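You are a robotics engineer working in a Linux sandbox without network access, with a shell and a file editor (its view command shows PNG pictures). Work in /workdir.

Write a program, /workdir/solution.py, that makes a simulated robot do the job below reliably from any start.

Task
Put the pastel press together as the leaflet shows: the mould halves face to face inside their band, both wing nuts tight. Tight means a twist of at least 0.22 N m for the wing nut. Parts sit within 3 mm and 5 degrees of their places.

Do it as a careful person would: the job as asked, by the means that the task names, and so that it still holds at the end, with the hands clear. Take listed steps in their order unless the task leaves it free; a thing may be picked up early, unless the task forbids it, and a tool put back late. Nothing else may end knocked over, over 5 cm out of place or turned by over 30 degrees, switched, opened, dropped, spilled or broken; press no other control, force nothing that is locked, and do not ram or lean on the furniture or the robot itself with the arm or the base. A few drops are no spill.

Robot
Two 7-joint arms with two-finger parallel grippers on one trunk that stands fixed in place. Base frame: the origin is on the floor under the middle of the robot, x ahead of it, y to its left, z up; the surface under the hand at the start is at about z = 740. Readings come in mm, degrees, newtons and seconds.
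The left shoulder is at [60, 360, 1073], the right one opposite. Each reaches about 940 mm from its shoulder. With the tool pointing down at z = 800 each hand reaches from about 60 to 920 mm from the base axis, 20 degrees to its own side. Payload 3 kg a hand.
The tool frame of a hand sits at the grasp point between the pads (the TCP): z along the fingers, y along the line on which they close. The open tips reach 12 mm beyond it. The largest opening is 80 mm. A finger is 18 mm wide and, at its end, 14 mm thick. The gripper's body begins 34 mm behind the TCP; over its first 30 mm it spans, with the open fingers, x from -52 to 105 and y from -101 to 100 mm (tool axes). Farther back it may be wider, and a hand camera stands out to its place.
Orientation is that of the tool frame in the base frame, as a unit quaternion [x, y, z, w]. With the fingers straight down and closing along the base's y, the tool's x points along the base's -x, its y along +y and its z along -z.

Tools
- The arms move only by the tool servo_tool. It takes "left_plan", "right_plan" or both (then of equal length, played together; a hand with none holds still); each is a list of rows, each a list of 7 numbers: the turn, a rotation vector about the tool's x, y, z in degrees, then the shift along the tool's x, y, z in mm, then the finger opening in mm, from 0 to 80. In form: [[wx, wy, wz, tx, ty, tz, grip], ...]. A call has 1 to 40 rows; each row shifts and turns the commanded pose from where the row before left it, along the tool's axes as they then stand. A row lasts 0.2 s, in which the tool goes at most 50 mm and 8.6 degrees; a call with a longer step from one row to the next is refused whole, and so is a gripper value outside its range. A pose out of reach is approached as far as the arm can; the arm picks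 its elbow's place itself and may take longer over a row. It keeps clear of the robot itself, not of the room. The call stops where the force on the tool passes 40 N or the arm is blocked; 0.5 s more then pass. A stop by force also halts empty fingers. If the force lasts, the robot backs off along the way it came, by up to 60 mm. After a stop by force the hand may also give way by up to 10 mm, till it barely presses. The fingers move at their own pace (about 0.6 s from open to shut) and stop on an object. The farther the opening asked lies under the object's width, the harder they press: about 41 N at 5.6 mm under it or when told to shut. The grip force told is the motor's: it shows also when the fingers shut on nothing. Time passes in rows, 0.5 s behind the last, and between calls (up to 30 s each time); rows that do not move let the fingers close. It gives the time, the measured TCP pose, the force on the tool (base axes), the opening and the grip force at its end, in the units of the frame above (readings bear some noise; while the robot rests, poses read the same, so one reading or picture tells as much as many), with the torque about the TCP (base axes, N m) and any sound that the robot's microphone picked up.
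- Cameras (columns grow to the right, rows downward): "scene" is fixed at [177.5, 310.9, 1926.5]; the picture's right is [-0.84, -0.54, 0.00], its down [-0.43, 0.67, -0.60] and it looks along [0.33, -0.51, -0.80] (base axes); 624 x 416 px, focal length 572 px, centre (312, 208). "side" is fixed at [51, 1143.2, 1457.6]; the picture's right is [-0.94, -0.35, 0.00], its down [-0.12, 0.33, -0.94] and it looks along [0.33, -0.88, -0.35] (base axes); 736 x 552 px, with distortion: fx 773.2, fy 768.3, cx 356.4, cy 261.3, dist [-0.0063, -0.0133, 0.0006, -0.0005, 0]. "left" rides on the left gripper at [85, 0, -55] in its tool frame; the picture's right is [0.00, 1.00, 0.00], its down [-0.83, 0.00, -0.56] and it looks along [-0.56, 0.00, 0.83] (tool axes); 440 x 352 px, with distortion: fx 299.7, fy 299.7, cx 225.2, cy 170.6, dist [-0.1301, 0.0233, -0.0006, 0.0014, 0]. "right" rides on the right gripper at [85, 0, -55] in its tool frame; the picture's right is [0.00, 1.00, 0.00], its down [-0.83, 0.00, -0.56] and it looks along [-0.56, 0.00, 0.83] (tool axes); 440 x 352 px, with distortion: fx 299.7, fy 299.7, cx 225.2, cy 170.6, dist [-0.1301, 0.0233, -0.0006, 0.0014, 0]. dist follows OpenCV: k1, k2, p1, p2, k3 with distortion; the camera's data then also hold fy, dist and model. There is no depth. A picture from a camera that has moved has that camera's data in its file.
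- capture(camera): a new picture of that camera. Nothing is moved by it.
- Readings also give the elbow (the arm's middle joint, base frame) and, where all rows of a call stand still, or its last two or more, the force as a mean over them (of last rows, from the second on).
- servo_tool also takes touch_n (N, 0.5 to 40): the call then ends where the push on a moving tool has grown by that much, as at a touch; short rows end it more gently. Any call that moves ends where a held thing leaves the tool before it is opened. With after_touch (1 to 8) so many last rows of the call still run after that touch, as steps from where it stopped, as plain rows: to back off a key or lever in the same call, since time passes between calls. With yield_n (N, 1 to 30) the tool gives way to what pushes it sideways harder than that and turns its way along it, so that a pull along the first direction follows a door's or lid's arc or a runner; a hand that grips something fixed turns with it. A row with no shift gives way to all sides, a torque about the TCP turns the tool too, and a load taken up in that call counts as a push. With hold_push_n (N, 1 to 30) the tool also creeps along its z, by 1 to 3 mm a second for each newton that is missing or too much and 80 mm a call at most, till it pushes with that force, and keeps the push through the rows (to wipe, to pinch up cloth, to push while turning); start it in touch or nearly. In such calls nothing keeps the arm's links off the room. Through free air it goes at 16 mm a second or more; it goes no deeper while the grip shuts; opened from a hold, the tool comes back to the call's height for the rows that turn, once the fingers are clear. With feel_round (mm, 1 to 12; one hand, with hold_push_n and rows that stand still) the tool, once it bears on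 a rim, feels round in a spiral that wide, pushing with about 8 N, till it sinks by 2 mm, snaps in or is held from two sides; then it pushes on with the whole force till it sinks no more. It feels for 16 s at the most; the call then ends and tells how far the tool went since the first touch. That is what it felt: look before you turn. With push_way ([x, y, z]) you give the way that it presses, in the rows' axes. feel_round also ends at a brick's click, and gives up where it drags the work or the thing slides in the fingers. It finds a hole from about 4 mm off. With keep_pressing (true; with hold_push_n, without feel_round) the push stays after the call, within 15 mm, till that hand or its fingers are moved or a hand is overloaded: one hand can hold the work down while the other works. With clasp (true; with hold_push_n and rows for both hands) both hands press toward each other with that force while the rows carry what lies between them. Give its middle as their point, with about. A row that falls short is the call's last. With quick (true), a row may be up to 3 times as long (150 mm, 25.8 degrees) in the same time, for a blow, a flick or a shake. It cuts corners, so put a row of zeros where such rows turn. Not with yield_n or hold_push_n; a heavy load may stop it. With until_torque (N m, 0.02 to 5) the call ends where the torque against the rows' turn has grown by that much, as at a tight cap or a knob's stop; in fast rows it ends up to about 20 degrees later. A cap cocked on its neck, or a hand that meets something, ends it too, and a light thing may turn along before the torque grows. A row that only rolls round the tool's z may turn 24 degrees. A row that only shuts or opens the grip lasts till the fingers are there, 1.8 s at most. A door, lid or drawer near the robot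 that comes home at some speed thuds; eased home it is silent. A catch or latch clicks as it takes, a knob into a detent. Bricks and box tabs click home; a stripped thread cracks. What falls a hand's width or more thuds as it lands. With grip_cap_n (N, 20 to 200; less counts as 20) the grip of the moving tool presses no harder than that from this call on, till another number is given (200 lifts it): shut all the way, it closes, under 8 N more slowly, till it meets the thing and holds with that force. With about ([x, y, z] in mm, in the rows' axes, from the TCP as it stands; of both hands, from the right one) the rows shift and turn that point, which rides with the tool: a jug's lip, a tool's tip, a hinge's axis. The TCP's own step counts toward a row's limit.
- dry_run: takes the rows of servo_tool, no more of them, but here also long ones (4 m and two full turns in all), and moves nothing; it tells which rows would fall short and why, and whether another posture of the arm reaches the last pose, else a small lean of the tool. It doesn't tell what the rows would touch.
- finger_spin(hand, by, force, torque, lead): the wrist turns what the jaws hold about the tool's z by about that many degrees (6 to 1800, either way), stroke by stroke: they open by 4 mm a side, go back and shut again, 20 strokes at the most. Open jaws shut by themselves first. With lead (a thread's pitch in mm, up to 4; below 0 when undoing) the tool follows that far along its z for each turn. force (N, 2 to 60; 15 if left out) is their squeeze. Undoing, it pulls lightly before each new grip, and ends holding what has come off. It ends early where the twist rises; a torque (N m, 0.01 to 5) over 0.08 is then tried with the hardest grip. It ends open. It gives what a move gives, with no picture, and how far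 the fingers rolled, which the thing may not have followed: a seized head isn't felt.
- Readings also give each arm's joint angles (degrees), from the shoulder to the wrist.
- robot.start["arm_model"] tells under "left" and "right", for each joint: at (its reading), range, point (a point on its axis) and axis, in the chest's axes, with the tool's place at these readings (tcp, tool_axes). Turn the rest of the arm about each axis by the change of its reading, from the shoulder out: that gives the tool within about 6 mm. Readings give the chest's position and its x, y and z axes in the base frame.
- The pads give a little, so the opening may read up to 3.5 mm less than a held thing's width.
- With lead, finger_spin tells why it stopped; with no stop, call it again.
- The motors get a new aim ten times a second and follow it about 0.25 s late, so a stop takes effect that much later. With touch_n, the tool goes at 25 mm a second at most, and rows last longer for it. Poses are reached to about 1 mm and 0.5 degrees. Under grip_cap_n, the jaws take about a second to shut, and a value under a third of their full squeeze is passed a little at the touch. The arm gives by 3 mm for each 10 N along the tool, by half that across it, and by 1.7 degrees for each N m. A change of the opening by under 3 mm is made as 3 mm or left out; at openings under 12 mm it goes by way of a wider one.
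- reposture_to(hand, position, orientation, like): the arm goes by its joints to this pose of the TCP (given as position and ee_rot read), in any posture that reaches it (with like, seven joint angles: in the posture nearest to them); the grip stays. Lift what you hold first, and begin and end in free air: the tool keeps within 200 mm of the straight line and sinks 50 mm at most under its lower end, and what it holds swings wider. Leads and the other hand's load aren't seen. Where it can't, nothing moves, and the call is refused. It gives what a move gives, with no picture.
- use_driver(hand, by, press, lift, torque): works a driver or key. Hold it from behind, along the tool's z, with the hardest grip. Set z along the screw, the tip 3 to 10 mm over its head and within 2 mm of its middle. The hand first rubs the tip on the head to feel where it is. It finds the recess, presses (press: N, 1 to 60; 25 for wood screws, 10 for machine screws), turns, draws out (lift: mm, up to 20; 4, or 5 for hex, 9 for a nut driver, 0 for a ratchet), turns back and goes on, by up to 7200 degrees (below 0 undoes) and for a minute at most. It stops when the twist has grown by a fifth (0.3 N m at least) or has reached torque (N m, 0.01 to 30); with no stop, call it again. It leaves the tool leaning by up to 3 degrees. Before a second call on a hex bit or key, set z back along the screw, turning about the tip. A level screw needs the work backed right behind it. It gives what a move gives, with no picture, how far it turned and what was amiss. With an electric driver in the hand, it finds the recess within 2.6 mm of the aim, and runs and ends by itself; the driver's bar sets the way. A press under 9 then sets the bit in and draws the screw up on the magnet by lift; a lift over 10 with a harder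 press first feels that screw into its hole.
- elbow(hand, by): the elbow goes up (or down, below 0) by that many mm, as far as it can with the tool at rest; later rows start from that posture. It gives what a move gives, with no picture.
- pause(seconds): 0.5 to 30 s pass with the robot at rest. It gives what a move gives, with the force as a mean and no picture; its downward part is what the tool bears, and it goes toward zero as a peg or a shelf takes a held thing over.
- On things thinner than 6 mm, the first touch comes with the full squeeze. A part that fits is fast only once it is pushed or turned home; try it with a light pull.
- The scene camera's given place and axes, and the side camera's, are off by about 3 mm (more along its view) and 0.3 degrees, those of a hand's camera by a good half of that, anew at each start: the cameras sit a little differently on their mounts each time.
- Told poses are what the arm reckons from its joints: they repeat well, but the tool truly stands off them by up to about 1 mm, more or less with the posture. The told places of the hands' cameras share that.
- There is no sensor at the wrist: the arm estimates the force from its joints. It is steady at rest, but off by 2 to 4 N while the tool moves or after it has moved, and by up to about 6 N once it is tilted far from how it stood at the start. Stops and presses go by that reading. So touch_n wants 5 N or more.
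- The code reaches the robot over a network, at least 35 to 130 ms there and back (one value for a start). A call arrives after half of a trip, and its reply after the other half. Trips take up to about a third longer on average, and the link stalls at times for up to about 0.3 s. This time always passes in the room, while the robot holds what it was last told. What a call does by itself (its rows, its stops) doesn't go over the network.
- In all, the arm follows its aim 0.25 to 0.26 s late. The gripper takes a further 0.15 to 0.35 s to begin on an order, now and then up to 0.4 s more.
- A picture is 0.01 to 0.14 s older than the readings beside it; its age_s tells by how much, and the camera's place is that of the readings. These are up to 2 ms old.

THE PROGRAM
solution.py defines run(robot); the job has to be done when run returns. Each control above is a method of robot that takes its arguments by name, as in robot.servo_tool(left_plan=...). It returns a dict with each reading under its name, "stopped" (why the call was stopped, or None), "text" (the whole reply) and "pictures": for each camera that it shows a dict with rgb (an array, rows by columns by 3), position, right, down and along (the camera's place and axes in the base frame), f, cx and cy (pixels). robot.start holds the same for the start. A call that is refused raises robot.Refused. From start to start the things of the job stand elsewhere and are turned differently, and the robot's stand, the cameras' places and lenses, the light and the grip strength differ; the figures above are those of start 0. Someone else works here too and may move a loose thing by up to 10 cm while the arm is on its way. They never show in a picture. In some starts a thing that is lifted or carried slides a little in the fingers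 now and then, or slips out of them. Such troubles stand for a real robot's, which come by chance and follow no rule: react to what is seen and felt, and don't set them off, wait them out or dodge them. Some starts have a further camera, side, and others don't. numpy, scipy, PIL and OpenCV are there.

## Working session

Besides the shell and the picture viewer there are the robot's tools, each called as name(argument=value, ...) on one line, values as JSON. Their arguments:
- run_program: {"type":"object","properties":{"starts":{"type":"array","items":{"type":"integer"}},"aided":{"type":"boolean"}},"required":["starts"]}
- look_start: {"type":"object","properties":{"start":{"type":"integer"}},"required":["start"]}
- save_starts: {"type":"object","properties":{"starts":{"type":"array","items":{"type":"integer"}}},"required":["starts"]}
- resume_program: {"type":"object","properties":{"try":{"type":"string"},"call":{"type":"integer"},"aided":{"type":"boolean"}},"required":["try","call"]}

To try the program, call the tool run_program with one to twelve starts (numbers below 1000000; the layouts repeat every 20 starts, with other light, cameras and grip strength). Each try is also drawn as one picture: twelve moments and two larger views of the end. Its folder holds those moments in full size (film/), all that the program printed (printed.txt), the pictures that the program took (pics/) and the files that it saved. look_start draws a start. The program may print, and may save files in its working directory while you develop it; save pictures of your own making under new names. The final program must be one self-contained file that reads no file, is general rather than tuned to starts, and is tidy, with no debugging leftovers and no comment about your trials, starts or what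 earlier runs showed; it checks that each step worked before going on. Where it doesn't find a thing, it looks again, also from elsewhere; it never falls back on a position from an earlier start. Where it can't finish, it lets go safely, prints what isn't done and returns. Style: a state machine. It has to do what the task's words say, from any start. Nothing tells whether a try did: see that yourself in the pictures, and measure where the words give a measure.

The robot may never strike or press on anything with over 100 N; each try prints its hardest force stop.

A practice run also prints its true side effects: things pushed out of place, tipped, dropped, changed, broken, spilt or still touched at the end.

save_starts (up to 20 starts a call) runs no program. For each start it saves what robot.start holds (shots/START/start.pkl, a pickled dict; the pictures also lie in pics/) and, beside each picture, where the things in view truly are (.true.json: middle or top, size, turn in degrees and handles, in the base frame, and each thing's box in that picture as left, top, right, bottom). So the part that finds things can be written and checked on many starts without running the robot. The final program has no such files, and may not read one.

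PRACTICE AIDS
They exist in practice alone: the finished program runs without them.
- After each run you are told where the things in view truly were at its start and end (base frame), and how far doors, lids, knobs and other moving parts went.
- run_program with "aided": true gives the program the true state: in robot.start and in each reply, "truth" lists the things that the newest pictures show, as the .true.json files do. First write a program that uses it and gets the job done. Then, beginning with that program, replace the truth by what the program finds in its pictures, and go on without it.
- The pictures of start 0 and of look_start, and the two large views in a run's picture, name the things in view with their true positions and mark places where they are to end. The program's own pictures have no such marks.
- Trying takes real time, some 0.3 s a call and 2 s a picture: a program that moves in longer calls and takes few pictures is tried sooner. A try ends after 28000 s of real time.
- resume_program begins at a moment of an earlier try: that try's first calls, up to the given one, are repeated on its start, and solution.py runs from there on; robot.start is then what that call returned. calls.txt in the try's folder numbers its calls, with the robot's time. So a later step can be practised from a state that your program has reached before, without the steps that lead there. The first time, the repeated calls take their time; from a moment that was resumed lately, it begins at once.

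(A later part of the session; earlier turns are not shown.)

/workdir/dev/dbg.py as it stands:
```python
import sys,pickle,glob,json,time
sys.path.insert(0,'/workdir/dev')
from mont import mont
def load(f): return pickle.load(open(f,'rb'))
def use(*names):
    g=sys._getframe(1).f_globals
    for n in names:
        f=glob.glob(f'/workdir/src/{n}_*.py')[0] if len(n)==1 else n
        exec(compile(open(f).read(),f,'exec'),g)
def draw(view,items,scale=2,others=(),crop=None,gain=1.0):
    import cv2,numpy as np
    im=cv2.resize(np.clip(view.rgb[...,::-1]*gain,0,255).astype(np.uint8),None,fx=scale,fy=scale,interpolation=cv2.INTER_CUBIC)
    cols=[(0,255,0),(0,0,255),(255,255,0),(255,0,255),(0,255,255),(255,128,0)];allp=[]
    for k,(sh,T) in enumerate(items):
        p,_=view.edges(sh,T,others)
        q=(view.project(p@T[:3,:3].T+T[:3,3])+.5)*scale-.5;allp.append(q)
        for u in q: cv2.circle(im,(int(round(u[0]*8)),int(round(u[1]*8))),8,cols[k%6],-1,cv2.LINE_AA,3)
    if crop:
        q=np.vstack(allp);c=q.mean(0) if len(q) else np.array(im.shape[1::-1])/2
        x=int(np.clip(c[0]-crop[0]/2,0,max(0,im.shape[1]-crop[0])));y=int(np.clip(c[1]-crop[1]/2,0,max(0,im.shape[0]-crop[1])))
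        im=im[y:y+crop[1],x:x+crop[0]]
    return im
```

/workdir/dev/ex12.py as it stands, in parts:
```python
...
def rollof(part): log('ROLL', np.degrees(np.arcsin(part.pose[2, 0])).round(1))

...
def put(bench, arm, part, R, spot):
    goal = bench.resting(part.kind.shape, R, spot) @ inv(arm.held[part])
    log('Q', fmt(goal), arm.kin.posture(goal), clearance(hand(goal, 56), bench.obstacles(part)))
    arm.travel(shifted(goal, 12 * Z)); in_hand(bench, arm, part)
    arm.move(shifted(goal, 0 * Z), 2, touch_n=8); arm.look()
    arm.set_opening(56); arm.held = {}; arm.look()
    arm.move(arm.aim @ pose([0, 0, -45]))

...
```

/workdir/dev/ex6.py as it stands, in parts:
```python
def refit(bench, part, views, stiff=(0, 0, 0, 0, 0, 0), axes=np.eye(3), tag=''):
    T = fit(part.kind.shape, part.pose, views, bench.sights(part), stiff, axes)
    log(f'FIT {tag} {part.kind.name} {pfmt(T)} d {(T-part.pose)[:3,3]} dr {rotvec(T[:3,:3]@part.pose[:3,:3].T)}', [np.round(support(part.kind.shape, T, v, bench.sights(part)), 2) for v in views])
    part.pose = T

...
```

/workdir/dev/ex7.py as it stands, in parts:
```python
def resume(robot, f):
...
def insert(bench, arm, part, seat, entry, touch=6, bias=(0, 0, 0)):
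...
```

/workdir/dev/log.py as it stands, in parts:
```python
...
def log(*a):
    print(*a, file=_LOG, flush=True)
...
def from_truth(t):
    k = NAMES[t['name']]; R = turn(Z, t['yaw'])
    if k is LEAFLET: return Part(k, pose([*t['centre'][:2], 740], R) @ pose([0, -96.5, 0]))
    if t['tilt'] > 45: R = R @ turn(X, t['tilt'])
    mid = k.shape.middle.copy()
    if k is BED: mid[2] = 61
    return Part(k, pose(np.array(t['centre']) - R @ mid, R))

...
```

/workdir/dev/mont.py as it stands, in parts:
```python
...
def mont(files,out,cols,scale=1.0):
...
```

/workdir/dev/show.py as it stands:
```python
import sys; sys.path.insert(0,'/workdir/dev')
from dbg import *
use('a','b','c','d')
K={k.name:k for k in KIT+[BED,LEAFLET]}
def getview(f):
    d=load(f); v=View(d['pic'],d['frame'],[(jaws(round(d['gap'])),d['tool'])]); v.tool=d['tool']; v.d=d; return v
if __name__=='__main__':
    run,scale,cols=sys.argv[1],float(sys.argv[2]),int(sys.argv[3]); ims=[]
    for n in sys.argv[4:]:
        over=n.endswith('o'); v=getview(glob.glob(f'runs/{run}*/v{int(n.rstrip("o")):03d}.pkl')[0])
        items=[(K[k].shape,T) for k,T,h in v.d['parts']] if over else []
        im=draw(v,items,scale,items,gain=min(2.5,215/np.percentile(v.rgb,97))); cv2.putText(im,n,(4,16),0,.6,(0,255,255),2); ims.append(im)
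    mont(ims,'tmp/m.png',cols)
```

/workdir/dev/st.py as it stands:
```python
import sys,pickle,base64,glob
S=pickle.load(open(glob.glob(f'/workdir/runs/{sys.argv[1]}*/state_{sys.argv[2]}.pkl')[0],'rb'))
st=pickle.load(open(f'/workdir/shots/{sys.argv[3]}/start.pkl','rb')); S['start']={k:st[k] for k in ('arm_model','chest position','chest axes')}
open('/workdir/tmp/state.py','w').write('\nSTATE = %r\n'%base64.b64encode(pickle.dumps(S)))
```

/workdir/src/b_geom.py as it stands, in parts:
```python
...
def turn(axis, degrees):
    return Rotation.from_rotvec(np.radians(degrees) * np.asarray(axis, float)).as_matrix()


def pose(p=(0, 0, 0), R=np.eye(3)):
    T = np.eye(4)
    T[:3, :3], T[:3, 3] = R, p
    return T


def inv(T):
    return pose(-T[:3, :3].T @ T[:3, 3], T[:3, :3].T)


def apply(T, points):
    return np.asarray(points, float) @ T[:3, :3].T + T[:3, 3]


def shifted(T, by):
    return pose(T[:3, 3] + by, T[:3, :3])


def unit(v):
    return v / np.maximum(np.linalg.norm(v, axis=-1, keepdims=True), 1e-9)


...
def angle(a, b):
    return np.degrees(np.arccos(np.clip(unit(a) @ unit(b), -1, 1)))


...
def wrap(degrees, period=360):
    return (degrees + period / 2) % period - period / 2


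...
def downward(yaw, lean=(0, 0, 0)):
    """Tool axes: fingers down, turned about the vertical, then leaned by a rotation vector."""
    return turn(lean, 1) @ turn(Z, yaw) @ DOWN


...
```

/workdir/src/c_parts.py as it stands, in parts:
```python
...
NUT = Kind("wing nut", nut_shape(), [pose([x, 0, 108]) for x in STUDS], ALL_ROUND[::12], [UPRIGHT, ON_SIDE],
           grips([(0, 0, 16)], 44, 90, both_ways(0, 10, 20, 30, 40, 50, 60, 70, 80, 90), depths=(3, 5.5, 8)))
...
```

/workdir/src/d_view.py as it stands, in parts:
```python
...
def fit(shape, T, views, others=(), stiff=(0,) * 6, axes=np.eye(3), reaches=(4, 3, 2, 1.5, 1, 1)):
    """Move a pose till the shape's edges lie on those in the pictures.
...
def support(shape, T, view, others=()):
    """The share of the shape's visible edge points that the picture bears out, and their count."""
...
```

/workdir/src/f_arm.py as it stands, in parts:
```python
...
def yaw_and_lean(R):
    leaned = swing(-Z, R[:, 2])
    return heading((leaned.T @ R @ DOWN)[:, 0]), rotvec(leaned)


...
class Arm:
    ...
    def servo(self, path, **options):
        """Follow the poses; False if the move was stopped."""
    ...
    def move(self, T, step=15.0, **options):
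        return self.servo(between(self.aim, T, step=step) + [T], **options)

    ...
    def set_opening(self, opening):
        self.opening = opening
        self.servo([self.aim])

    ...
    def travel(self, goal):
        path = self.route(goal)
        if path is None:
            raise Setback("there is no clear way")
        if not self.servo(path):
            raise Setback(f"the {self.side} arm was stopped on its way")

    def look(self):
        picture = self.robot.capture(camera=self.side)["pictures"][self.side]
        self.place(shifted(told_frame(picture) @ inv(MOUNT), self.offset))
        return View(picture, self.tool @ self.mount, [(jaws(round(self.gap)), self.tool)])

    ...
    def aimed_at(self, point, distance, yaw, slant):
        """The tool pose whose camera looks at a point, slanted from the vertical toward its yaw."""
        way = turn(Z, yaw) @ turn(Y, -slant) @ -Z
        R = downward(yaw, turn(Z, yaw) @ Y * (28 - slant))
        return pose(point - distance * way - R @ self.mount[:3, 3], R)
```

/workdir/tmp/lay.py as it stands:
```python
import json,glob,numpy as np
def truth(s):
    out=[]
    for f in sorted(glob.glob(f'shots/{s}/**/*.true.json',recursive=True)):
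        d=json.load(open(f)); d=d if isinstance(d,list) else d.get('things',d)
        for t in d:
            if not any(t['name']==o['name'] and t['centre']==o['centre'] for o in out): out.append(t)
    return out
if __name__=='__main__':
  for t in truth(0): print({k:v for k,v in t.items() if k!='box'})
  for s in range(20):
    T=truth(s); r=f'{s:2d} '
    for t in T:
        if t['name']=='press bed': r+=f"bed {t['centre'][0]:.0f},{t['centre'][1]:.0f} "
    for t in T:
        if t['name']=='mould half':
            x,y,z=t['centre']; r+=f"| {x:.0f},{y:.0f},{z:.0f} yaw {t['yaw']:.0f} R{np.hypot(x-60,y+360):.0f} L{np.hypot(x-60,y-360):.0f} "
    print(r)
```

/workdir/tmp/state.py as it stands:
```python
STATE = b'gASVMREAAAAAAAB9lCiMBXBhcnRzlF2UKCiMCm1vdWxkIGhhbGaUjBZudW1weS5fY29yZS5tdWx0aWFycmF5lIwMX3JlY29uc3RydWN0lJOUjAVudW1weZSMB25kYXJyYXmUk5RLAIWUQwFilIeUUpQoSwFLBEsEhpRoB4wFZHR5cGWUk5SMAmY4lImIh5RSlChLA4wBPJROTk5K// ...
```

```bash
cd /workdir; grep -E "TQ|wing|until|ROLL|^Q|STATE|touch|left the" runs/017*/log.txt | sed "s/\[ */[/g; s/  */ /g; s/'size': \[44.0, 18.0, 23.0\], //g; s/'name': 'wing nut', //g; s/array//g" | cut -c1-250; cat runs/017*/printed.txt
```

```text
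 [5] r n5 {'until_torque': 0.28} -> [731.8 -230.3 875.3] yaw -95.84 lean [0.32 -0.02] err [-0.28 -0.98 -0.15] [0.32 -0.01 -0.84] F [4.1 2.8 -0.7] Tq [-0.11 0.35 -0.19] gap 28.6 
 [7] r n10 {'until_torque': 0.28} -> [731.4 -230.3 875.2] yaw -95.43 lean [0.09 0.24] err [-0.68 -0.98 -0.25] [0.09 0.24 -0.43] F [0.8 3.9 -2.3] Tq [-0.34 0.25 -0.22] gap 28.9 
 [9] r n10 {'until_torque': 0.28} -> [731.7 -230.1 875. ] yaw -95.59 lean [0.01 0.16] err [-0.38 -0.78 -0.45] [0.01 0.16 -0.59] F [3.4 5. -2.4] Tq [-0.33 0.34 -0.09] gap 27.8 
 [11] r n10 {'until_torque': 0.28} -> [731.4 -230.2 875.1] yaw -95.91 lean [0.17 0.15] err [-0.68 -0.88 -0.35] [0.17 0.15 -0.91] F [0.3 3.1 -0.4] Tq [-0.12 0.13 -0.07] gap 27.8 
 [13] r n10 {'until_torque': 0.28} -> [732.4 -229.8 874.9] yaw -95.43 lean [0.17 0.15] err [0.32 -0.48 -0.55] [0.17 0.15 -0.43] F [2.6 3.5 -0.9] Tq [-0.14 0.25 -0.04] gap 28.1 
 [15] r n10 {'until_torque': 0.28} -> [732.1 -229.6 874.9] yaw -95.68 lean [0.4 -0.1] err [0.02 -0.28 -0.55] [0.4 -0.1 -0.68] F [2.1 3.7 -2.7] Tq [-0.12 0.25 -0.05] gap 28.3 
 [17] r n10 {'until_torque': 0.28} -> [731.7 -230.7 875. ] yaw -95.68 lean [0.18 0.32] err [-0.38 -1.38 -0.45] [0.18 0.32 -0.68] F [4.7 3.4 -0.8] Tq [-0.15 0.58 -0.03] gap 28.3 
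 [19] r n10 {'until_torque': 0.28} -> [732. -230.1 875. ] yaw -95.27 lean [0.08 0.08] err [-0.08 -0.78 -0.45] [0.08 0.08 -0.27] F [2.3 2.2 -2.5] Tq [-0.14 0.31 -0.18] gap 27.8 
 [21] r n10 {'until_torque': 0.28} -> [731.8 -229.4 874.8] yaw -52.98 lean [0.2 0.15] err [-0.28 -0.08 -0.65] [0.25 0.07 42.02] F [0.8 1.3 -0.6] Tq [0.03 0.15 -0.08] gap 23.9 ['stopped in row 10 (right hand): the torque grew by the amount asked; the 
[{'centre': [732.0, -230.0, 870.0], 'yaw': -18.0, 'tilt': 0, 'foot_top_z': [859.0, 882.0]}, {'centre': [739.0, -664.0, 760.0], 'yaw': 19.0, 'tilt': 90, 'foot_top_z': [744.0, 775.0]}]
TQ -57.8 -57.8 -0.19 -0.21 28.3
TQ -62.8 -63.2 -0.18 -0.18 28.3
TQ -67.8 -68.2 -0.14 -0.15 28.3
TQ -72.8 -72.0 0.7 0.55 28.6
[{'centre': [732.0, -230.0, 870.0], 'yaw': -20.0, 'tilt': 0, 'foot_top_z': [859.0, 882.0]}]
 [32] r n2 -> [731.7 -229. 876.1] yaw -65.25 lean [0.16 0.03] err [-0.38 0.32 0.65] [0.16 0.04 -2.41] F [3. 0.7 -0.6] Tq [0.04 0.46 -0.13] gap 28.6 ['stopped in row 2 (right hand): the held thing left the tool; the commanded pose is now the measured 
TQ open -0.16
[{'centre': [732.0, -230.0, 870.0], 'yaw': -25.0, 'tilt': 0, 'foot_top_z': [859.0, 882.0]}]
STATE one call 35
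FIT wing nut [734.76 -652.16 759.27] rv [88.85 22.32 7.04] d [1.55 0.84 -0.73] dr [-1.64 9.56 -0.24] [([0.46, 160. ]), ([0.37, 162. ])]
FIT wing nut [735.32 -652.07 759.47] rv [87.95 24.16 5.04] d [0.55 0.09 0.2 ] dr [-1.16 2.3 0.02] [([0.51, 161. ]), ([0.47, 161. ])]
FIT wing nut [735.81 -652.03 759.66] rv [85.37 27.84 1.74] d [0.49 0.04 0.19] dr [-2.87 4.12 0.62] [([0.75, 162. ]), ([0.73, 160. ])]
FIT wing nut [735.65 -652.19 760.28] rv [85.7 27.84 1.23] d [-0.17 -0.16 0.62] dr [0.22 0.34 -0.39] [([0.84, 169. ])]
ROLL -17.2
ROLL -0.0
 [43] r n6 {'touch_n': 8} -> [737.7 -667.7 774.6] yaw 108.96 lean [-0.16 -0.03] err [-0.18 -0.43 0.4 ] [-0.16 -0.03 0.18] F [0.1 1.9 0.5] Tq [0.05 0.12 -0.01] gap 26.5 
FIT wing nut [734.49 -653.42 760.23] rv [87.91 24.53 8.06] d [1.44 -0.35 0.43] dr [-2.53 10.17 2.09] [([0.29, 168. ])]
ROLL -10.4
FIT wing nut [736.04 -652.13 760.71] rv [85.68 27.98 1.02] d [1.55 1.3 0.48] dr [-3.34 6.25 -1.95] [([0.85, 167. ])]
ROLL -17.4
FIT wing nut [736.11 -652.4 760.91] rv [85.5 28.22 1.04] d [0.06 -0.27 0.21] dr [-0.14 0.13 0.19] [([0.86, 167. ])]
ROLL -17.6
 [52] r n6 {'touch_n': 8} -> [741. -666.8 764.8] yaw 108.80 lean [0. 0.] err [0.03 -0.21 0.3 ] [0. 0. -0.12] F [0.6 2.6 0. ] Tq [-0.12 0.27 -0.09] gap 56.4 
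FIT wing nut [735.82 -653.21 790.44] rv [85.41 28. 0.58] d [0.27 -0.24 -0.23] dr [-0.39 0.14 -0.53] [([0.8, 162. ])]
Q [600.09 -476.72 764.29] yaw -89.59 lean [-0.02 0.05] [-12.19 32.8 -0.02 124.53 -0.03 22.71 77.43] 0.8136732190962057
FIT hand wing nut [599.61 -492.5 771.41] rv [-18.6 117.77 117.4 ] d [0.01 0.08 0.07] dr [-0.24 -0.02 0. ] [([0.81, 162. ])]
 [58] r n7 {'touch_n': 8} -> [599.9 -477.8 765. ] yaw -89.68 lean [-0.24 -0.08] err [-0.19 -1.08 0.71] [-0.23 -0.14 -0.08] F [0.3 2.1 0.2] Tq [-0.09 0.22 -0.09] gap 40.6 ["stopped in row 7 (right hand): the force on the tool changed by as much as was
STATE moved call 62
FIT wing nut [599.73 -493.9 759.87] rv [-19.4 117.71 118.37] d [-0.08 -1.26 -1.19] dr [0.53 0.14 0.99] [([0.78, 163. ]), ([0.73, 170. ])]
FIT wing nut [599.73 -493.9 759.87] rv [-19.39 117.72 118.37] d [-0. -0. -0.] dr [-0.01 0. -0. ] [([0.78, 163. ]), ([0.73, 170. ])]
FIT wing nut [599.73 -493.9 759.87] rv [-19.39 117.72 118.37] d [0. -0. 0.] dr [-0. 0. 0.] [([0.78, 163. ]), ([0.73, 170. ])]
ROLL -17.8
FIT wing nut [599.64 -492.86 758.72] rv [-9.44 117.23 130.93] d [-0.09 1.04 -1.14] dr [5.75 10.63 1.58] [([0.69, 132. ])]
ROLL -7.3
ROLL -0.0
 [70] r n6 {'touch_n': 8} -> [600.5 -478.2 777.9] yaw 91.72 lean [-39.82 -1.26] err [0.23 -0.29 0.72] [0.16 -0.05 -0.17] F [0.4 1.4 -0.8] Tq [-0.18 -0.01 -0.14] gap 25.5 
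FIT wing nut [599.06 -492.94 759.57] rv [-7.39 117.16 133.57] d [-1.7 -0.13 -0.23] dr [1.37 -4.93 -0.34] [([0.67, 158. ])]
ROLL -5.0
FIT wing nut [599.02 -492.96 759.62] rv [-6.17 117.85 134.38] d [-0.04 -0.02 0.05] dr [-0.02 1.28 0.23] [([0.68, 158. ])]
ROLL -3.7
FIT wing nut [598.99 -492.98 759.68] rv [-6.23 117.78 134.21] d [-0.03 -0.02 0.06] dr [-0.03 -0.14 -0.1 ] [([0.69, 158. ])]
ROLL -3.9
 [79] r n6 {'touch_n': 8} -> [598.7 -478.2 768.5] yaw 92.16 lean [-39.91 -1.66] err [0.27 -0.08 1.02] [0.06 -0.14 0.06] F [1.4 1.4 -1.1] Tq [-0.15 0.08 -0.26] gap 55.6 
 [81] r n4 -> [598.5 -478.1 783.4] yaw 91.98 lean [-39.56 -1.26] err [0.07 0.02 -14.08] [0.41 0.11 -0.2 ] F [3.1 0.6 -3.5] Tq [-0.33 0.22 -0.53] gap 29.1 ['stopped in row 2 (right hand): the held thing left the tool; the commanded pose is now the mea
FIT wing nut [598.81 -491.67 763.8 ] rv [-14.39 112.18 132.34] d [0.26 1.67 -9.57] dr [1.74 -7.16 0.44] [([0.33, 130. ])]
Q [599.47 -494.35 775.07] yaw 92.59 lean [21.27 2.32] [-28.24 34.99 10.44 116.78 20.93 39.99 -129.16] 8.213360235343398
FIT hand wing nut [598.2 -485.23 766.15] rv [-3.81 30.03 169.8 ] d [0.04 -0.08 -0.17] dr [-0.23 -0.03 0.01] [([0.24, 83. ])]
 [85] r n7 {'touch_n': 8} -> [599.2 -495.5 779.7] yaw 92.56 lean [21.31 2.43] err [-0.27 -1.15 4.63] [0.04 0.12 -0.01] F [3.1 0.8 1.6] Tq [0.06 0.55 0.02] gap 0.0 ["stopped in row 6 (right hand): the force on the tool changed by as much as was asked;
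FIT wing nut [596.92 -480.37 751.57] rv [0.04 0.01 166.54] d [-1.56 0.11 0.11] dr [-0.01 0.03 -5.72] [([0.13, 172. ])]
STATE up call 90
```

```bash
cd /workdir; grep -ciE "sound|crack|click" runs/016*/log.txt runs/017*/log.txt; grep -E "\[(21|32|33)\]" runs/017*/log.txt | cut -c150-; python3 dev/show.py 017 1.0 4 6 7 8 10 12 13 16 17 18 19 20 21
```

```text
runs/016_start0/log.txt:0
runs/017_start0/log.txt:0
.6] Tq [ 0.03  0.15 -0.08] gap 23.9  ['stopped in row 10 (right hand): the torque grew by the amount asked; the commanded pose is now the measured one']
13] gap 28.6  ['stopped in row 2 (right hand): the held thing left the tool; the commanded pose is now the measured one']
 gap 56.4  
```

View /workdir/tmp/m.png

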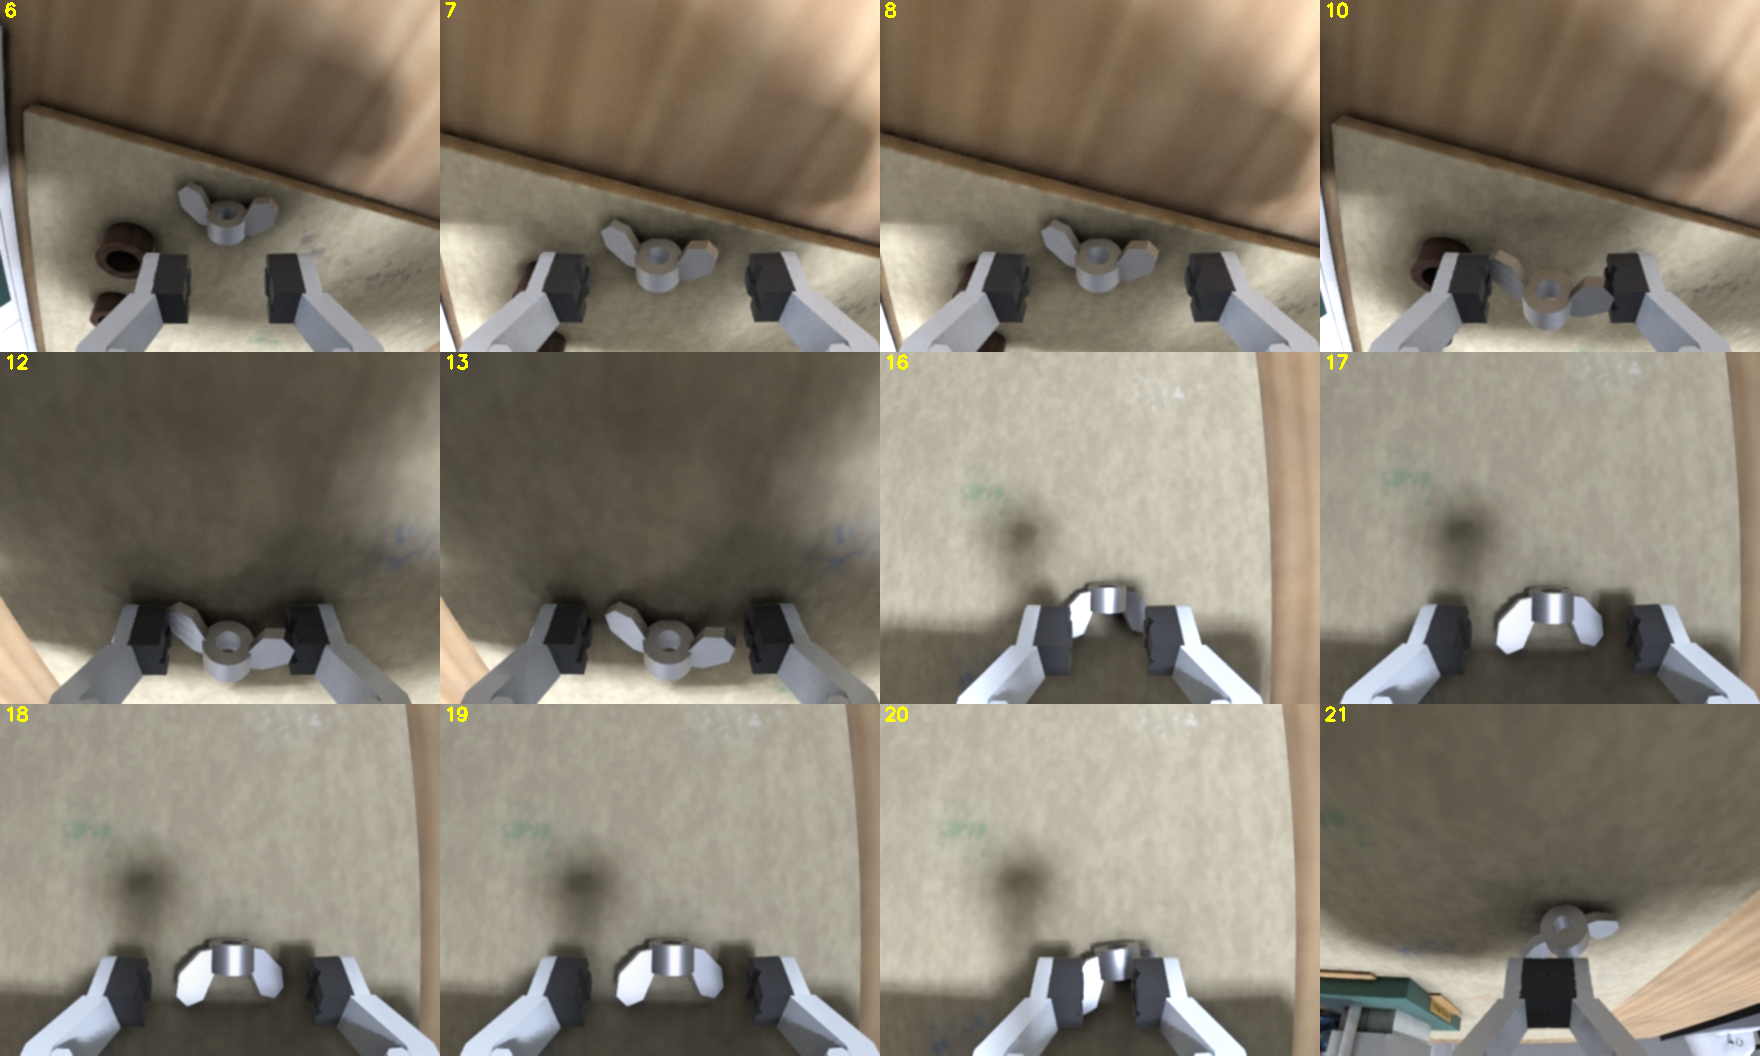

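```bash
cd /workdir; cat > dev/ex13.py <<'EOF'


def find(robot, bench, arm, part):
    t = min([t for t in robot.capture(camera='right')['truth'] + robot.capture(camera='scene')['truth'] if 'nut' in t['name']], key=lambda t: t['centre'][2])
    part.pose = from_truth(t).pose; vs = []
    for y in (55, 125):
        arm.travel(arm.aimed_at(part.middle, 135, y, 28)); vs.append(arm.look())
    c = [fit(NUT.shape, part.pose @ pose(R=turn(Z, r)), vs) for r in (-17, 0, 17)]
    part.pose = max(c, key=lambda T: sum(support(NUT.shape, T, v)[0] for v in vs)); refit(bench, part, vs); rollof(part)
    log('FOUND', t['centre'], t['tilt'])
    return t['tilt'] < 45

def tilted(part, t, h, zc):
    a = unit(part.pose[:3, 2] * [1, 1, 0]); side = np.cross(Z, a)
    s, c = np.sin(np.radians(t)), np.cos(np.radians(t))
    z = -s * a - c * Z
    x = np.cross(side, z)
    if x @ a > 0: x, side = -x, -side
    p = apply(part.pose, [0, 0, zc - (8.5 * c - 12 * s)]); p[2] = 751 + h + 12 * c + 8.5 * s
    return pose(p, np.stack([x, side, z], 1))

def run(robot):
    robot, bench, arm = resume(robot, STATE)
    n1, part = [p for p in bench.parts if p.kind is NUT]
    trials = [(20, -1, 21), (25, -1, 20), (30, -1, 19.5), (20, 0.5, 21), (15, 0, 22), (20, -1, 19), (20, -1, 23)]
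    for k, (t, h, zc) in enumerate(trials):
        if find(robot, bench, arm, part): break
        arm.opening = 56
        arm.travel(tilted(part, t, 20, zc)); arm.move(tilted(part, t, h, zc), 4)
        arm.set_opening(0); arm.held[part] = inv(arm.tool) @ part.pose; g0 = arm.gap; z0 = arm.tool[2, 3] - tilted(part, t, 0, zc)[2, 3]
        P = arm.aim
        ok = arm.move(shifted(P, 14 * Z), 5); ok = ok and arm.servo([shifted(P, 14 * Z + 10 * X * (j % 2)) for j in range(7)]); arm.look()
        log('TRIAL', t, h, zc, 'z', round(z0, 1), 'gap', g0, arm.gap, ok, arm.force)
        if ok and k < len(trials) - 1:
            arm.move(shifted(P, 1.5 * Z), 3)
        elif ok:
            up = part.pose[:3, 2]
            put(bench, arm, part, turn(unit(np.cross(up, Z)), angle(up, Z) - 25) @ part.pose[:3, :3], part.middle); continue
        arm.set_opening(56); arm.held = {}
        arm.move(arm.aim @ pose([0, 0, -45]))
    for r in (25, 30, 35, 40, 45):
        if not find(robot, bench, arm, part): break
        G = pose([0, 0, 17], downward(90))
        if abs(wrap(yaw_and_lean((part.pose @ G)[:3, :3])[0] - 30)) > 90: G = G @ pose(R=turn(Z, 180))
        arm.opening = 56; arm.travel(shifted(part.pose @ G, 30 * Z)); arm.move(part.pose @ G, 5); arm.set_opening(0); arm.held[part] = inv(G)
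        arm.move(shifted(arm.aim, 20 * Z))
        R = downward(90) @ turn(Y, r); R = R if R[2, 0] > 0 else downward(90) @ turn(Y, -r)
        log('RESIDUAL', r)
        put(bench, arm, part, R @ arm.held[part][:3, :3], np.array([600, -480, 0.]))
EOF
python3 dev/st.py 017 moved 0; dev/mk.sh dev/log.py dev/ex6.py dev/ex7.py dev/ex8.py dev/ex10.py dev/ex12.py dev/ex13.py tmp/state.py
```

```text
(no output)
```

resume_program(try="017_start0", call=345, aided=true)

```text
start 0: the program crashed; ended at 731 s after 103 calls; force stops 0; side effects: pr wing1 is still touched; picture: runs/018_start0/film.png
truly, at the start (base frame, mm): mould half middle [743.0, -75.0, 781.0], turned 90.0 degrees; mould half middle [715.0, 11.0, 781.0], turned -16.0 degrees; steel mould band middle [564.0, -45.0, 760.0], turned 175.0 degrees; red plunger guide middle [588.0, -300.0, 764.0], turned -90.0 degrees; beech plunger middle [643.0, -353.0, 776.0], turned -161.0 degrees; beech plunger middle [617.0, -661.0, 776.0], turned 65.0 degrees; beech plunger middle [615.0, -560.0, 776.0], turned 37.0 degrees; black press bar middle [683.0, -555.0, 758.0], turned -90.0 degrees; wing nut middle [575.0, -453.0, 760.0], turned -179.0 degrees; wing nut middle [737.0, -664.0, 760.0], turned 19.0 degrees; press board middle [673.0, -300.0, 752.0], turned -90.0 degrees; press bed middle [733.0, -300.0, 812.0], turned -90.0 degrees
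truly, at the end (base frame, mm): mould half middle [721.0, -300.0, 789.0], turned 90.0 degrees; steel mould band middle [732.0, -300.0, 794.0], turned -90.0 degrees; red plunger guide middle [732.0, -299.0, 824.0], turned -90.0 degrees; black press bar middle [733.0, -300.0, 852.0], turned -90.0 degrees; wing nut middle [732.0, -230.0, 870.0], turned -25.0 degrees; wing nut middle [594.0, -486.0, 772.0], turned -170.0 degrees; press board middle [673.0, -300.0, 752.0], turned -90.0 degrees; press bed middle [732.0, -300.0, 812.0], turned -90.0 degrees; packing board middle [653.0, -578.0, 484.0], turned 0.0 degrees; press leaflet middle [941.0, -500.0, 873.0], turned -90.0 degrees; field box cover middle [398.0, -510.0, 502.0], turned 0.0 degrees
Traceback (most recent call last):
  File "solution.py", line 1203, in run
    put(bench, arm, part, turn(unit(np.cross(up, Z)), angle(up, Z) - 25) @ part.pose[:3, :3], part.middle); continue
    ~~~^^^^^^^^^^^^^^^^^^^^^^^^^^^^^^^^^^^^^^^^^^^^^^^^^^^^^^^^^^^^^^^^^^^^^^^^^^^^^^^^^^^^^^^^^^^^^^^^^^^
  File "solution.py", line 1142, in put
    arm.travel(shifted(goal, 12 * Z)); in_hand(bench, arm, part)
    ~~~~~~~~~~^^^^^^^^^^^^^^^^^^^^^^^
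  File "solution.py", line 752, in travel
    raise Setback("there is no clear way")
<run_path>.Setback: there is no clear way
```

```bash
cd /workdir; grep -E "TRIAL|FOUND|RESID|ROLL|^Q" runs/018*/log.txt | sed "s/\[ */[/g; s/  */ /g; s/array//g" | cut -c1-200; cat runs/018*/printed.txt | tail -5
```

```text
ROLL -17.3
FOUND [599.0, -483.0, 760.0] 90
TRIAL 20 -1 21 z 0.5 gap 41.1 41.1 True [2.6 2.4 -1.9]
ROLL -17.1
FOUND [599.0, -483.0, 760.0] 90
TRIAL 25 -1 20 z 0.6 gap 41.1 41.1 True [1.7 2.5 -2.3]
ROLL -17.3
FOUND [598.0, -483.0, 760.0] 90
TRIAL 30 -1 19.5 z 0.6 gap 41.1 41.1 True [1.6 1.8 -0.6]
ROLL -17.2
FOUND [598.0, -484.0, 760.0] 90
TRIAL 20 0.5 21 z 1.1 gap 41.1 41.1 True [2.3 2.7 -2.5]
ROLL -17.3
FOUND [597.0, -484.0, 760.0] 90
TRIAL 15 0 22 z 0.5 gap 40.6 40.6 True [1.2 1.9 -1.2]
ROLL -17.1
FOUND [597.0, -485.0, 760.0] 90
TRIAL 20 -1 19 z 0.5 gap 41.1 41.1 True [2.7 1.8 -1.3]
ROLL -16.8
FOUND [596.0, -485.0, 760.0] 90
TRIAL 20 -1 23 z 0.7 gap 40.8 40.8 True [2.7 3.6 -2.1]
Q [594.78 -487.91 775.14] yaw 99.87 lean [44.45 7.72] [-35.88 43.38 13. 104.63 30.37 64.21 -145.24] -5.318677008035195
    arm.travel(shifted(goal, 12 * Z)); in_hand(bench, arm, part)
    ~~~~~~~~~~^^^^^^^^^^^^^^^^^^^^^^^
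  File "solution.py", line 752, in travel
    raise Setback("there is no clear way")
<run_path>.Setback: there is no clear way
```

```bash
cd /workdir; python3 - <<'EOF'
import sys; sys.path.insert(0,'tmp')
from lay import truth
import numpy as np
for s in range(20):
    T=truth(s); b=[t for t in T if t['name']=='press board'][0]['centre']; bx,by=b[0]+60,b[1]
    r=f'{s:2d} ({bx:.0f},{by:.0f}) '
    for t in T:
        x,y,z=t['centre']; u,v=by-y,x-bx; n=t['name'].split()[-1]
        if n in('nut','plunger','band','bar','half'):
            odd = (n=='nut' and (t['tilt']!=90 or z!=760)) or (n!='nut' and t['tilt']>0) or (n=='plunger' and z!=776) or (n=='half' and z!=781)
            if odd or n=='nut': r+=f"|{n[:2]} {u:.0f},{v:.0f}"+(f" z{z:.0f} y{t['yaw']:.0f} t{t['tilt']} {t['foot_top_z']}" if odd else '')
    print(r.replace('.0',''))
EOF
```

```text
 0 (733,-300) |nu 153,-158|nu 364,4
 1 (733,-200) |pl 391,61 z765 y-169 t0 [740, 791]|nu 45,-200|nu 236,-184
 2 (733,-200) |nu 169,-166|nu 325,-162
 3 (783,-250) |nu 77,-236 z749 y-179 t90 [733, 764]|nu 386,-69 z751 y169 t76 [739, 764]
 4 (733,-200) |nu -10,-196|nu 287,-107
 5 (733,-250) |pl 406,58 z751 y67 t83 [735, 766]|nu 159,-166|nu 274,-198
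 6 (733,-200) |nu 74,-208|nu 281,-183
 7 (733,-200) |nu 168,-205|nu 287,-115
 8 (733,-200) |nu 60,-211|nu 224,-233 z749 y-66 t133 [735, 764]
 9 (733,-250) |pl 495,48 z751 y-21 t83 [734, 767]|pl 393,-90 z765 y0 t0 [740, 791]|nu 135,-196|nu 213,-189
10 (733,-200) |nu 42,-234 z749 y-48 t89 [733, 765]|nu 271,-94
11 (733,-200) |ba -252,-246 z757 y139 t8 [740, 773]|pl -7,128 z751 y46 t83 [735, 767]|nu 78,-200|nu 237,-152
12 (733,-200) |ba -270,-222 z760 y-141 t11 [740, 780]|pl 389,53 z765 y-111 t0 [740, 791]|nu 172,-180|nu 339,-238 z751 y88 t0 [740, 763]
13 (733,-200) |ba -260,-246 z757 y-19 t7 [740, 773]|nu 150,-234 z748 y-130 t101 [733, 764]|nu 375,-132
14 (733,-300) |pl 346,-245 z751 y96 t84 [731, 770]|ba 386,-51 z756 y168 t18 [740, 773]|nu 163,-210|nu 395,-168 z749 y-116 t89 [733, 765]
15 (733,-200) |pl 390,73 z765 y174 t0 [740, 791]|nu 62,-233 z749 y-101 t91 [738, 760]|nu 370,-214
16 (733,-250) |ba -276,-240 z757 y168 t8 [740, 774]|nu 68,-232 z749 y-17 t95 [733, 765]|nu 319,-103
17 (733,-200) |ba -280,-234 z758 y-2 t9 [740, 776]|pl 390,23 z765 y-162 t0 [740, 791]|ba 330,-221 z758 y-17 t7 [740, 776]|nu 161,-209|nu 321,0
18 (783,-250) |ba -273,-228 z759 y176 t10 [740, 777]|nu 99,-224 z750 y62 t83 [732, 768]|nu 348,-213
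19 (733,-200) |nu 166,-192|nu 343,13
```

```bash
cd /workdir; grep -E "look v|FIT hand plunger|FIT hand guide|FIT plunger|FIT guide" runs/011*/log.txt | sed 's/tool-read.*//; s/\[ */[/g; s/  */ /g; s/array//g' | cut -c1-150 | paste -sd' ' | sed 's/ \[[0-9]*\] look/\n/g' | grep FIT | cut -c1-150; cat dev/dims.py
```

```text
 v7  FIT hand guide [587.73 -299.7 794.25] rv [0.02 0.14 -89.7 ] d [-0.03 0.07 -0.71] dr [-0.18 -0.02 -0.23] [([0.83, 165. ])] 
 v8  FIT hand guide [733.11 -299.78 881.62] rv [0. 0.07 -89.75] d [-0.03 -0.07 -0.05] dr [-0.05 -0.02 -0.04] [([0.81, 165. ])] 
 v9  FIT hand guide [732.23 -297.93 876.16] rv [-0.03 0.07 -89.7 ] d [0.01 0.06 0.04] dr [-0.02 -0. 0.02] [([0.8, 165. ])] 
 v12  FIT hand plunger [641.75 -353.56 784.27] rv [2.39 0.42 -164.58] d [-1.47 -0.46 -2.35] dr [0.51 -1.61 -0. ] [([0.53, 99. ])] 
 v13  FIT hand plunger [732.65 -265.64 839.43] rv [0.77 1.08 -89.39] d [-0.19 1.99 0.59] dr [1.05 0.1 -0. ] [([0.59, 95. ])] 
 v14  FIT hand plunger [732.61 -266.63 833.84] rv [0.38 0.68 -89.39] d [-0.12 1.52 0.59] dr [0.61 0.1 0. ] [([0.64, 89. ])] 
 v17  FIT hand plunger [618.49 -658.98 785.61] rv [0.93 -1.27 61.28] d [0.7 1.2 -0.27] dr [1.23 -0.62 0. ] [([0.68, 93. ])] 
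 v18  FIT hand plunger [732.98 -298.7 837.64] rv [0.54 0.1 -89.33] d [0.08 -0.31 -0.48] dr [0.23 -0.03 -0. ] [([0.59, 93. ])] 
 v19  FIT hand plunger [732.73 -298.97 832.76] rv [-0. 0.15 -89.82] d [0.02 -0.15 -0.07] dr [-0.04 -0.03 0. ] [([0.58, 93. ])] 
 v22  FIT hand plunger [616.59 -558.18 785.66] rv [0.48 -1.28 36.6 ] d [2.18 1.54 -0.24] dr [0.79 -1.01 0. ] [([0.66, 97. ])] 
 v23  FIT hand plunger [732.85 -329.77 836.62] rv [0.17 0.17 -89.42] d [0.03 -0.18 -0.2 ] dr [0.21 -0.01 -0. ] [([0.56, 95. ])] 
 v24  FIT hand plunger [732.5 -330.13 831.92] rv [0.17 0.15 -89.94] d [0.05 -0.15 -0.1 ] dr [-0.01 -0.03 -0. ] [([0.52, 95. ])] 
from dbg import *
use('a','b','d','/workdir/dev/models.py')
import inspect
np.set_printoptions(precision=2,suppress=True,linewidth=200)
d='/workdir/runs/004_start0/'
def V(n): return View(load(d+n+'.pkl')[0])
def dims(maker,free,obs,name,iters=6,reach0=(6,6,4,4,3,2,1.5,1,1),fixed={},scale=3,crop=(640,480)):
    par={k:v.default for k,v in inspect.signature(maker).parameters.items()};par.update(fixed)
    views=[V(n) if isinstance(n,str) else n for n,_ in obs];Ts=[T for _,T in obs]
    for it in range(iters):
        sh=maker(**par);Ts=[fit(sh,T,[v],reaches=reach0 if it==0 else (1.5,1,1)) for v,T in zip(views,Ts)]
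        n=len(free);H=np.zeros((n+6*len(views),)*2);g=np.zeros(len(H))
        for i,(v,T) in enumerate(zip(views,Ts)):
            eye=apply(inv(T),v.eye);p,t=v.edges(sh,T);w=apply(T,p);px,nr=v.normals(w,t@T[:3,:3].T);off,wt=match_edges(v,px,nr,2 if it<3 else 1)
            J=np.zeros((len(p),len(H)))
            sl=np.stack([np.sum((v.project(w+.1*a)-px)*nr,1)*10 for a in (X,Y,Z)],1)
            J[:,n+6*i:n+6*i+6]=np.hstack([sl,np.radians(np.cross(w-w.mean(0),sl))])
            for j,k in enumerate(free):
                p2,_=maker(**{**par,k:par[k]+.01}).outline(eye)
                D=np.linalg.norm(p[:,None]-p2[None],axis=2);m=D.argmin(1);dp=(p2[m]-p)*(D.min(1)<.05)[:,None]/.01
                J[:,j]=np.sum(sl*(dp@T[:3,:3].T),1)
            H+=J.T@(J*wt[:,None]);g+=J.T@(wt*off)
        s=np.linalg.solve(H+np.eye(len(H))*.5,g)
        for j,k in enumerate(free):par[k]+=s[j]
    print(name,{k:round(float(par[k]),2) for k in free})
    sh=maker(**par)
    for (n,T0),v,T in zip(obs,views,Ts):print('  ',n if isinstance(n,str) else '',T[:3,3],rotvec(T[:3,:3]@T0[:3,:3].T),'%.2f %d'%support(sh,T,v))
    return [draw(v,[(sh,T)],scale,crop=crop) for v,T in zip(views,Ts)]
if __name__=='__main__':
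    A=pose([743,-75,751],turn(Z,90))@pose([0,-11,0]);B=pose([715,11,751],turn(Z,-16))@pose([0,-11,0])
    ims=[]
    ims+=dims(half_shape,['t','T','ledge','cy','cz','r','pitch','H'],[('half_a',A),('half_c',A),('half_e',A),('half_d',B),('half_f',B),('half_c',B),('half_e',B)],'half')[2:5]
    T=pose([564,-45,751],turn(Z,175));ims+=dims(band_shape,['W','l','w','H'],[('band_a',T),('band_b',T),('band_c',T)],'band')[1:2]
    T=pose([588,-300,759],turn(Z,90));ims+=dims(guide_shape,['W','H','s','rs','p','r'],[('guide_a',T),('guide_b',T),('bed_c',T)],'guide')[1:2]
    T=pose([683,-555,751],turn(Z,90));ims+=dims(bar_shape,['W','H','s','rs'],[('bar_a',T),('plung_a',T)],'bar')[:1]
    ims+=dims(plunger_shape,['R','r','h'],[('plung_a',pose([615,-560,751])),('plung_b',pose([617,-661,751])),('guide_b',pose([643,-353,751]))],'plunger')[:1]
    T=pose([575,-453,760],turn(Z,1)@turn(X,-90))@pose([0,0,-11.5]);ims+=dims(nut_shape,'R r h t z0 x1 z1 x2 z2 z3 x4 z4 x5 z5 x6'.split(),[('nut_a',T),('nut_b',T),('nut_c',T)],'nut',scale=5)[1:2]
    T=pose([733,-300,751],turn(Z,90));ims+=dims(bed_shape,['W','H','l','w','d','s','r','top'],[('bed_a',T),('bed_b',T),('bed_c',T),('stud_a',T),('guide_b',T)],'bed',scale=2)[2:3]
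    mont(ims,'/workdir/tmp/m1.png',3)
```

```bash
cd /workdir; python3 - <<'EOF'
import sys; sys.path.insert(0,'dev')
from show import *
ims=[]
for n,(cx,cy) in ((12,(225,270)),(18,(225,270)),(23,(225,270)),(21,(225,190)),(8,(225,200)),(25,(225,200))):
    v=getview(f'runs/011_start0/v{n:03d}.pkl'); im=draw(v,[],4,gain=min(2.5,215/np.percentile(v.rgb,97)))
    ims.append(im[max(0,cy*4-340):cy*4+330,cx*4-280:cx*4+280])
mont(ims,'tmp/m.png',3)
EOF
```

```text
(no output)
```

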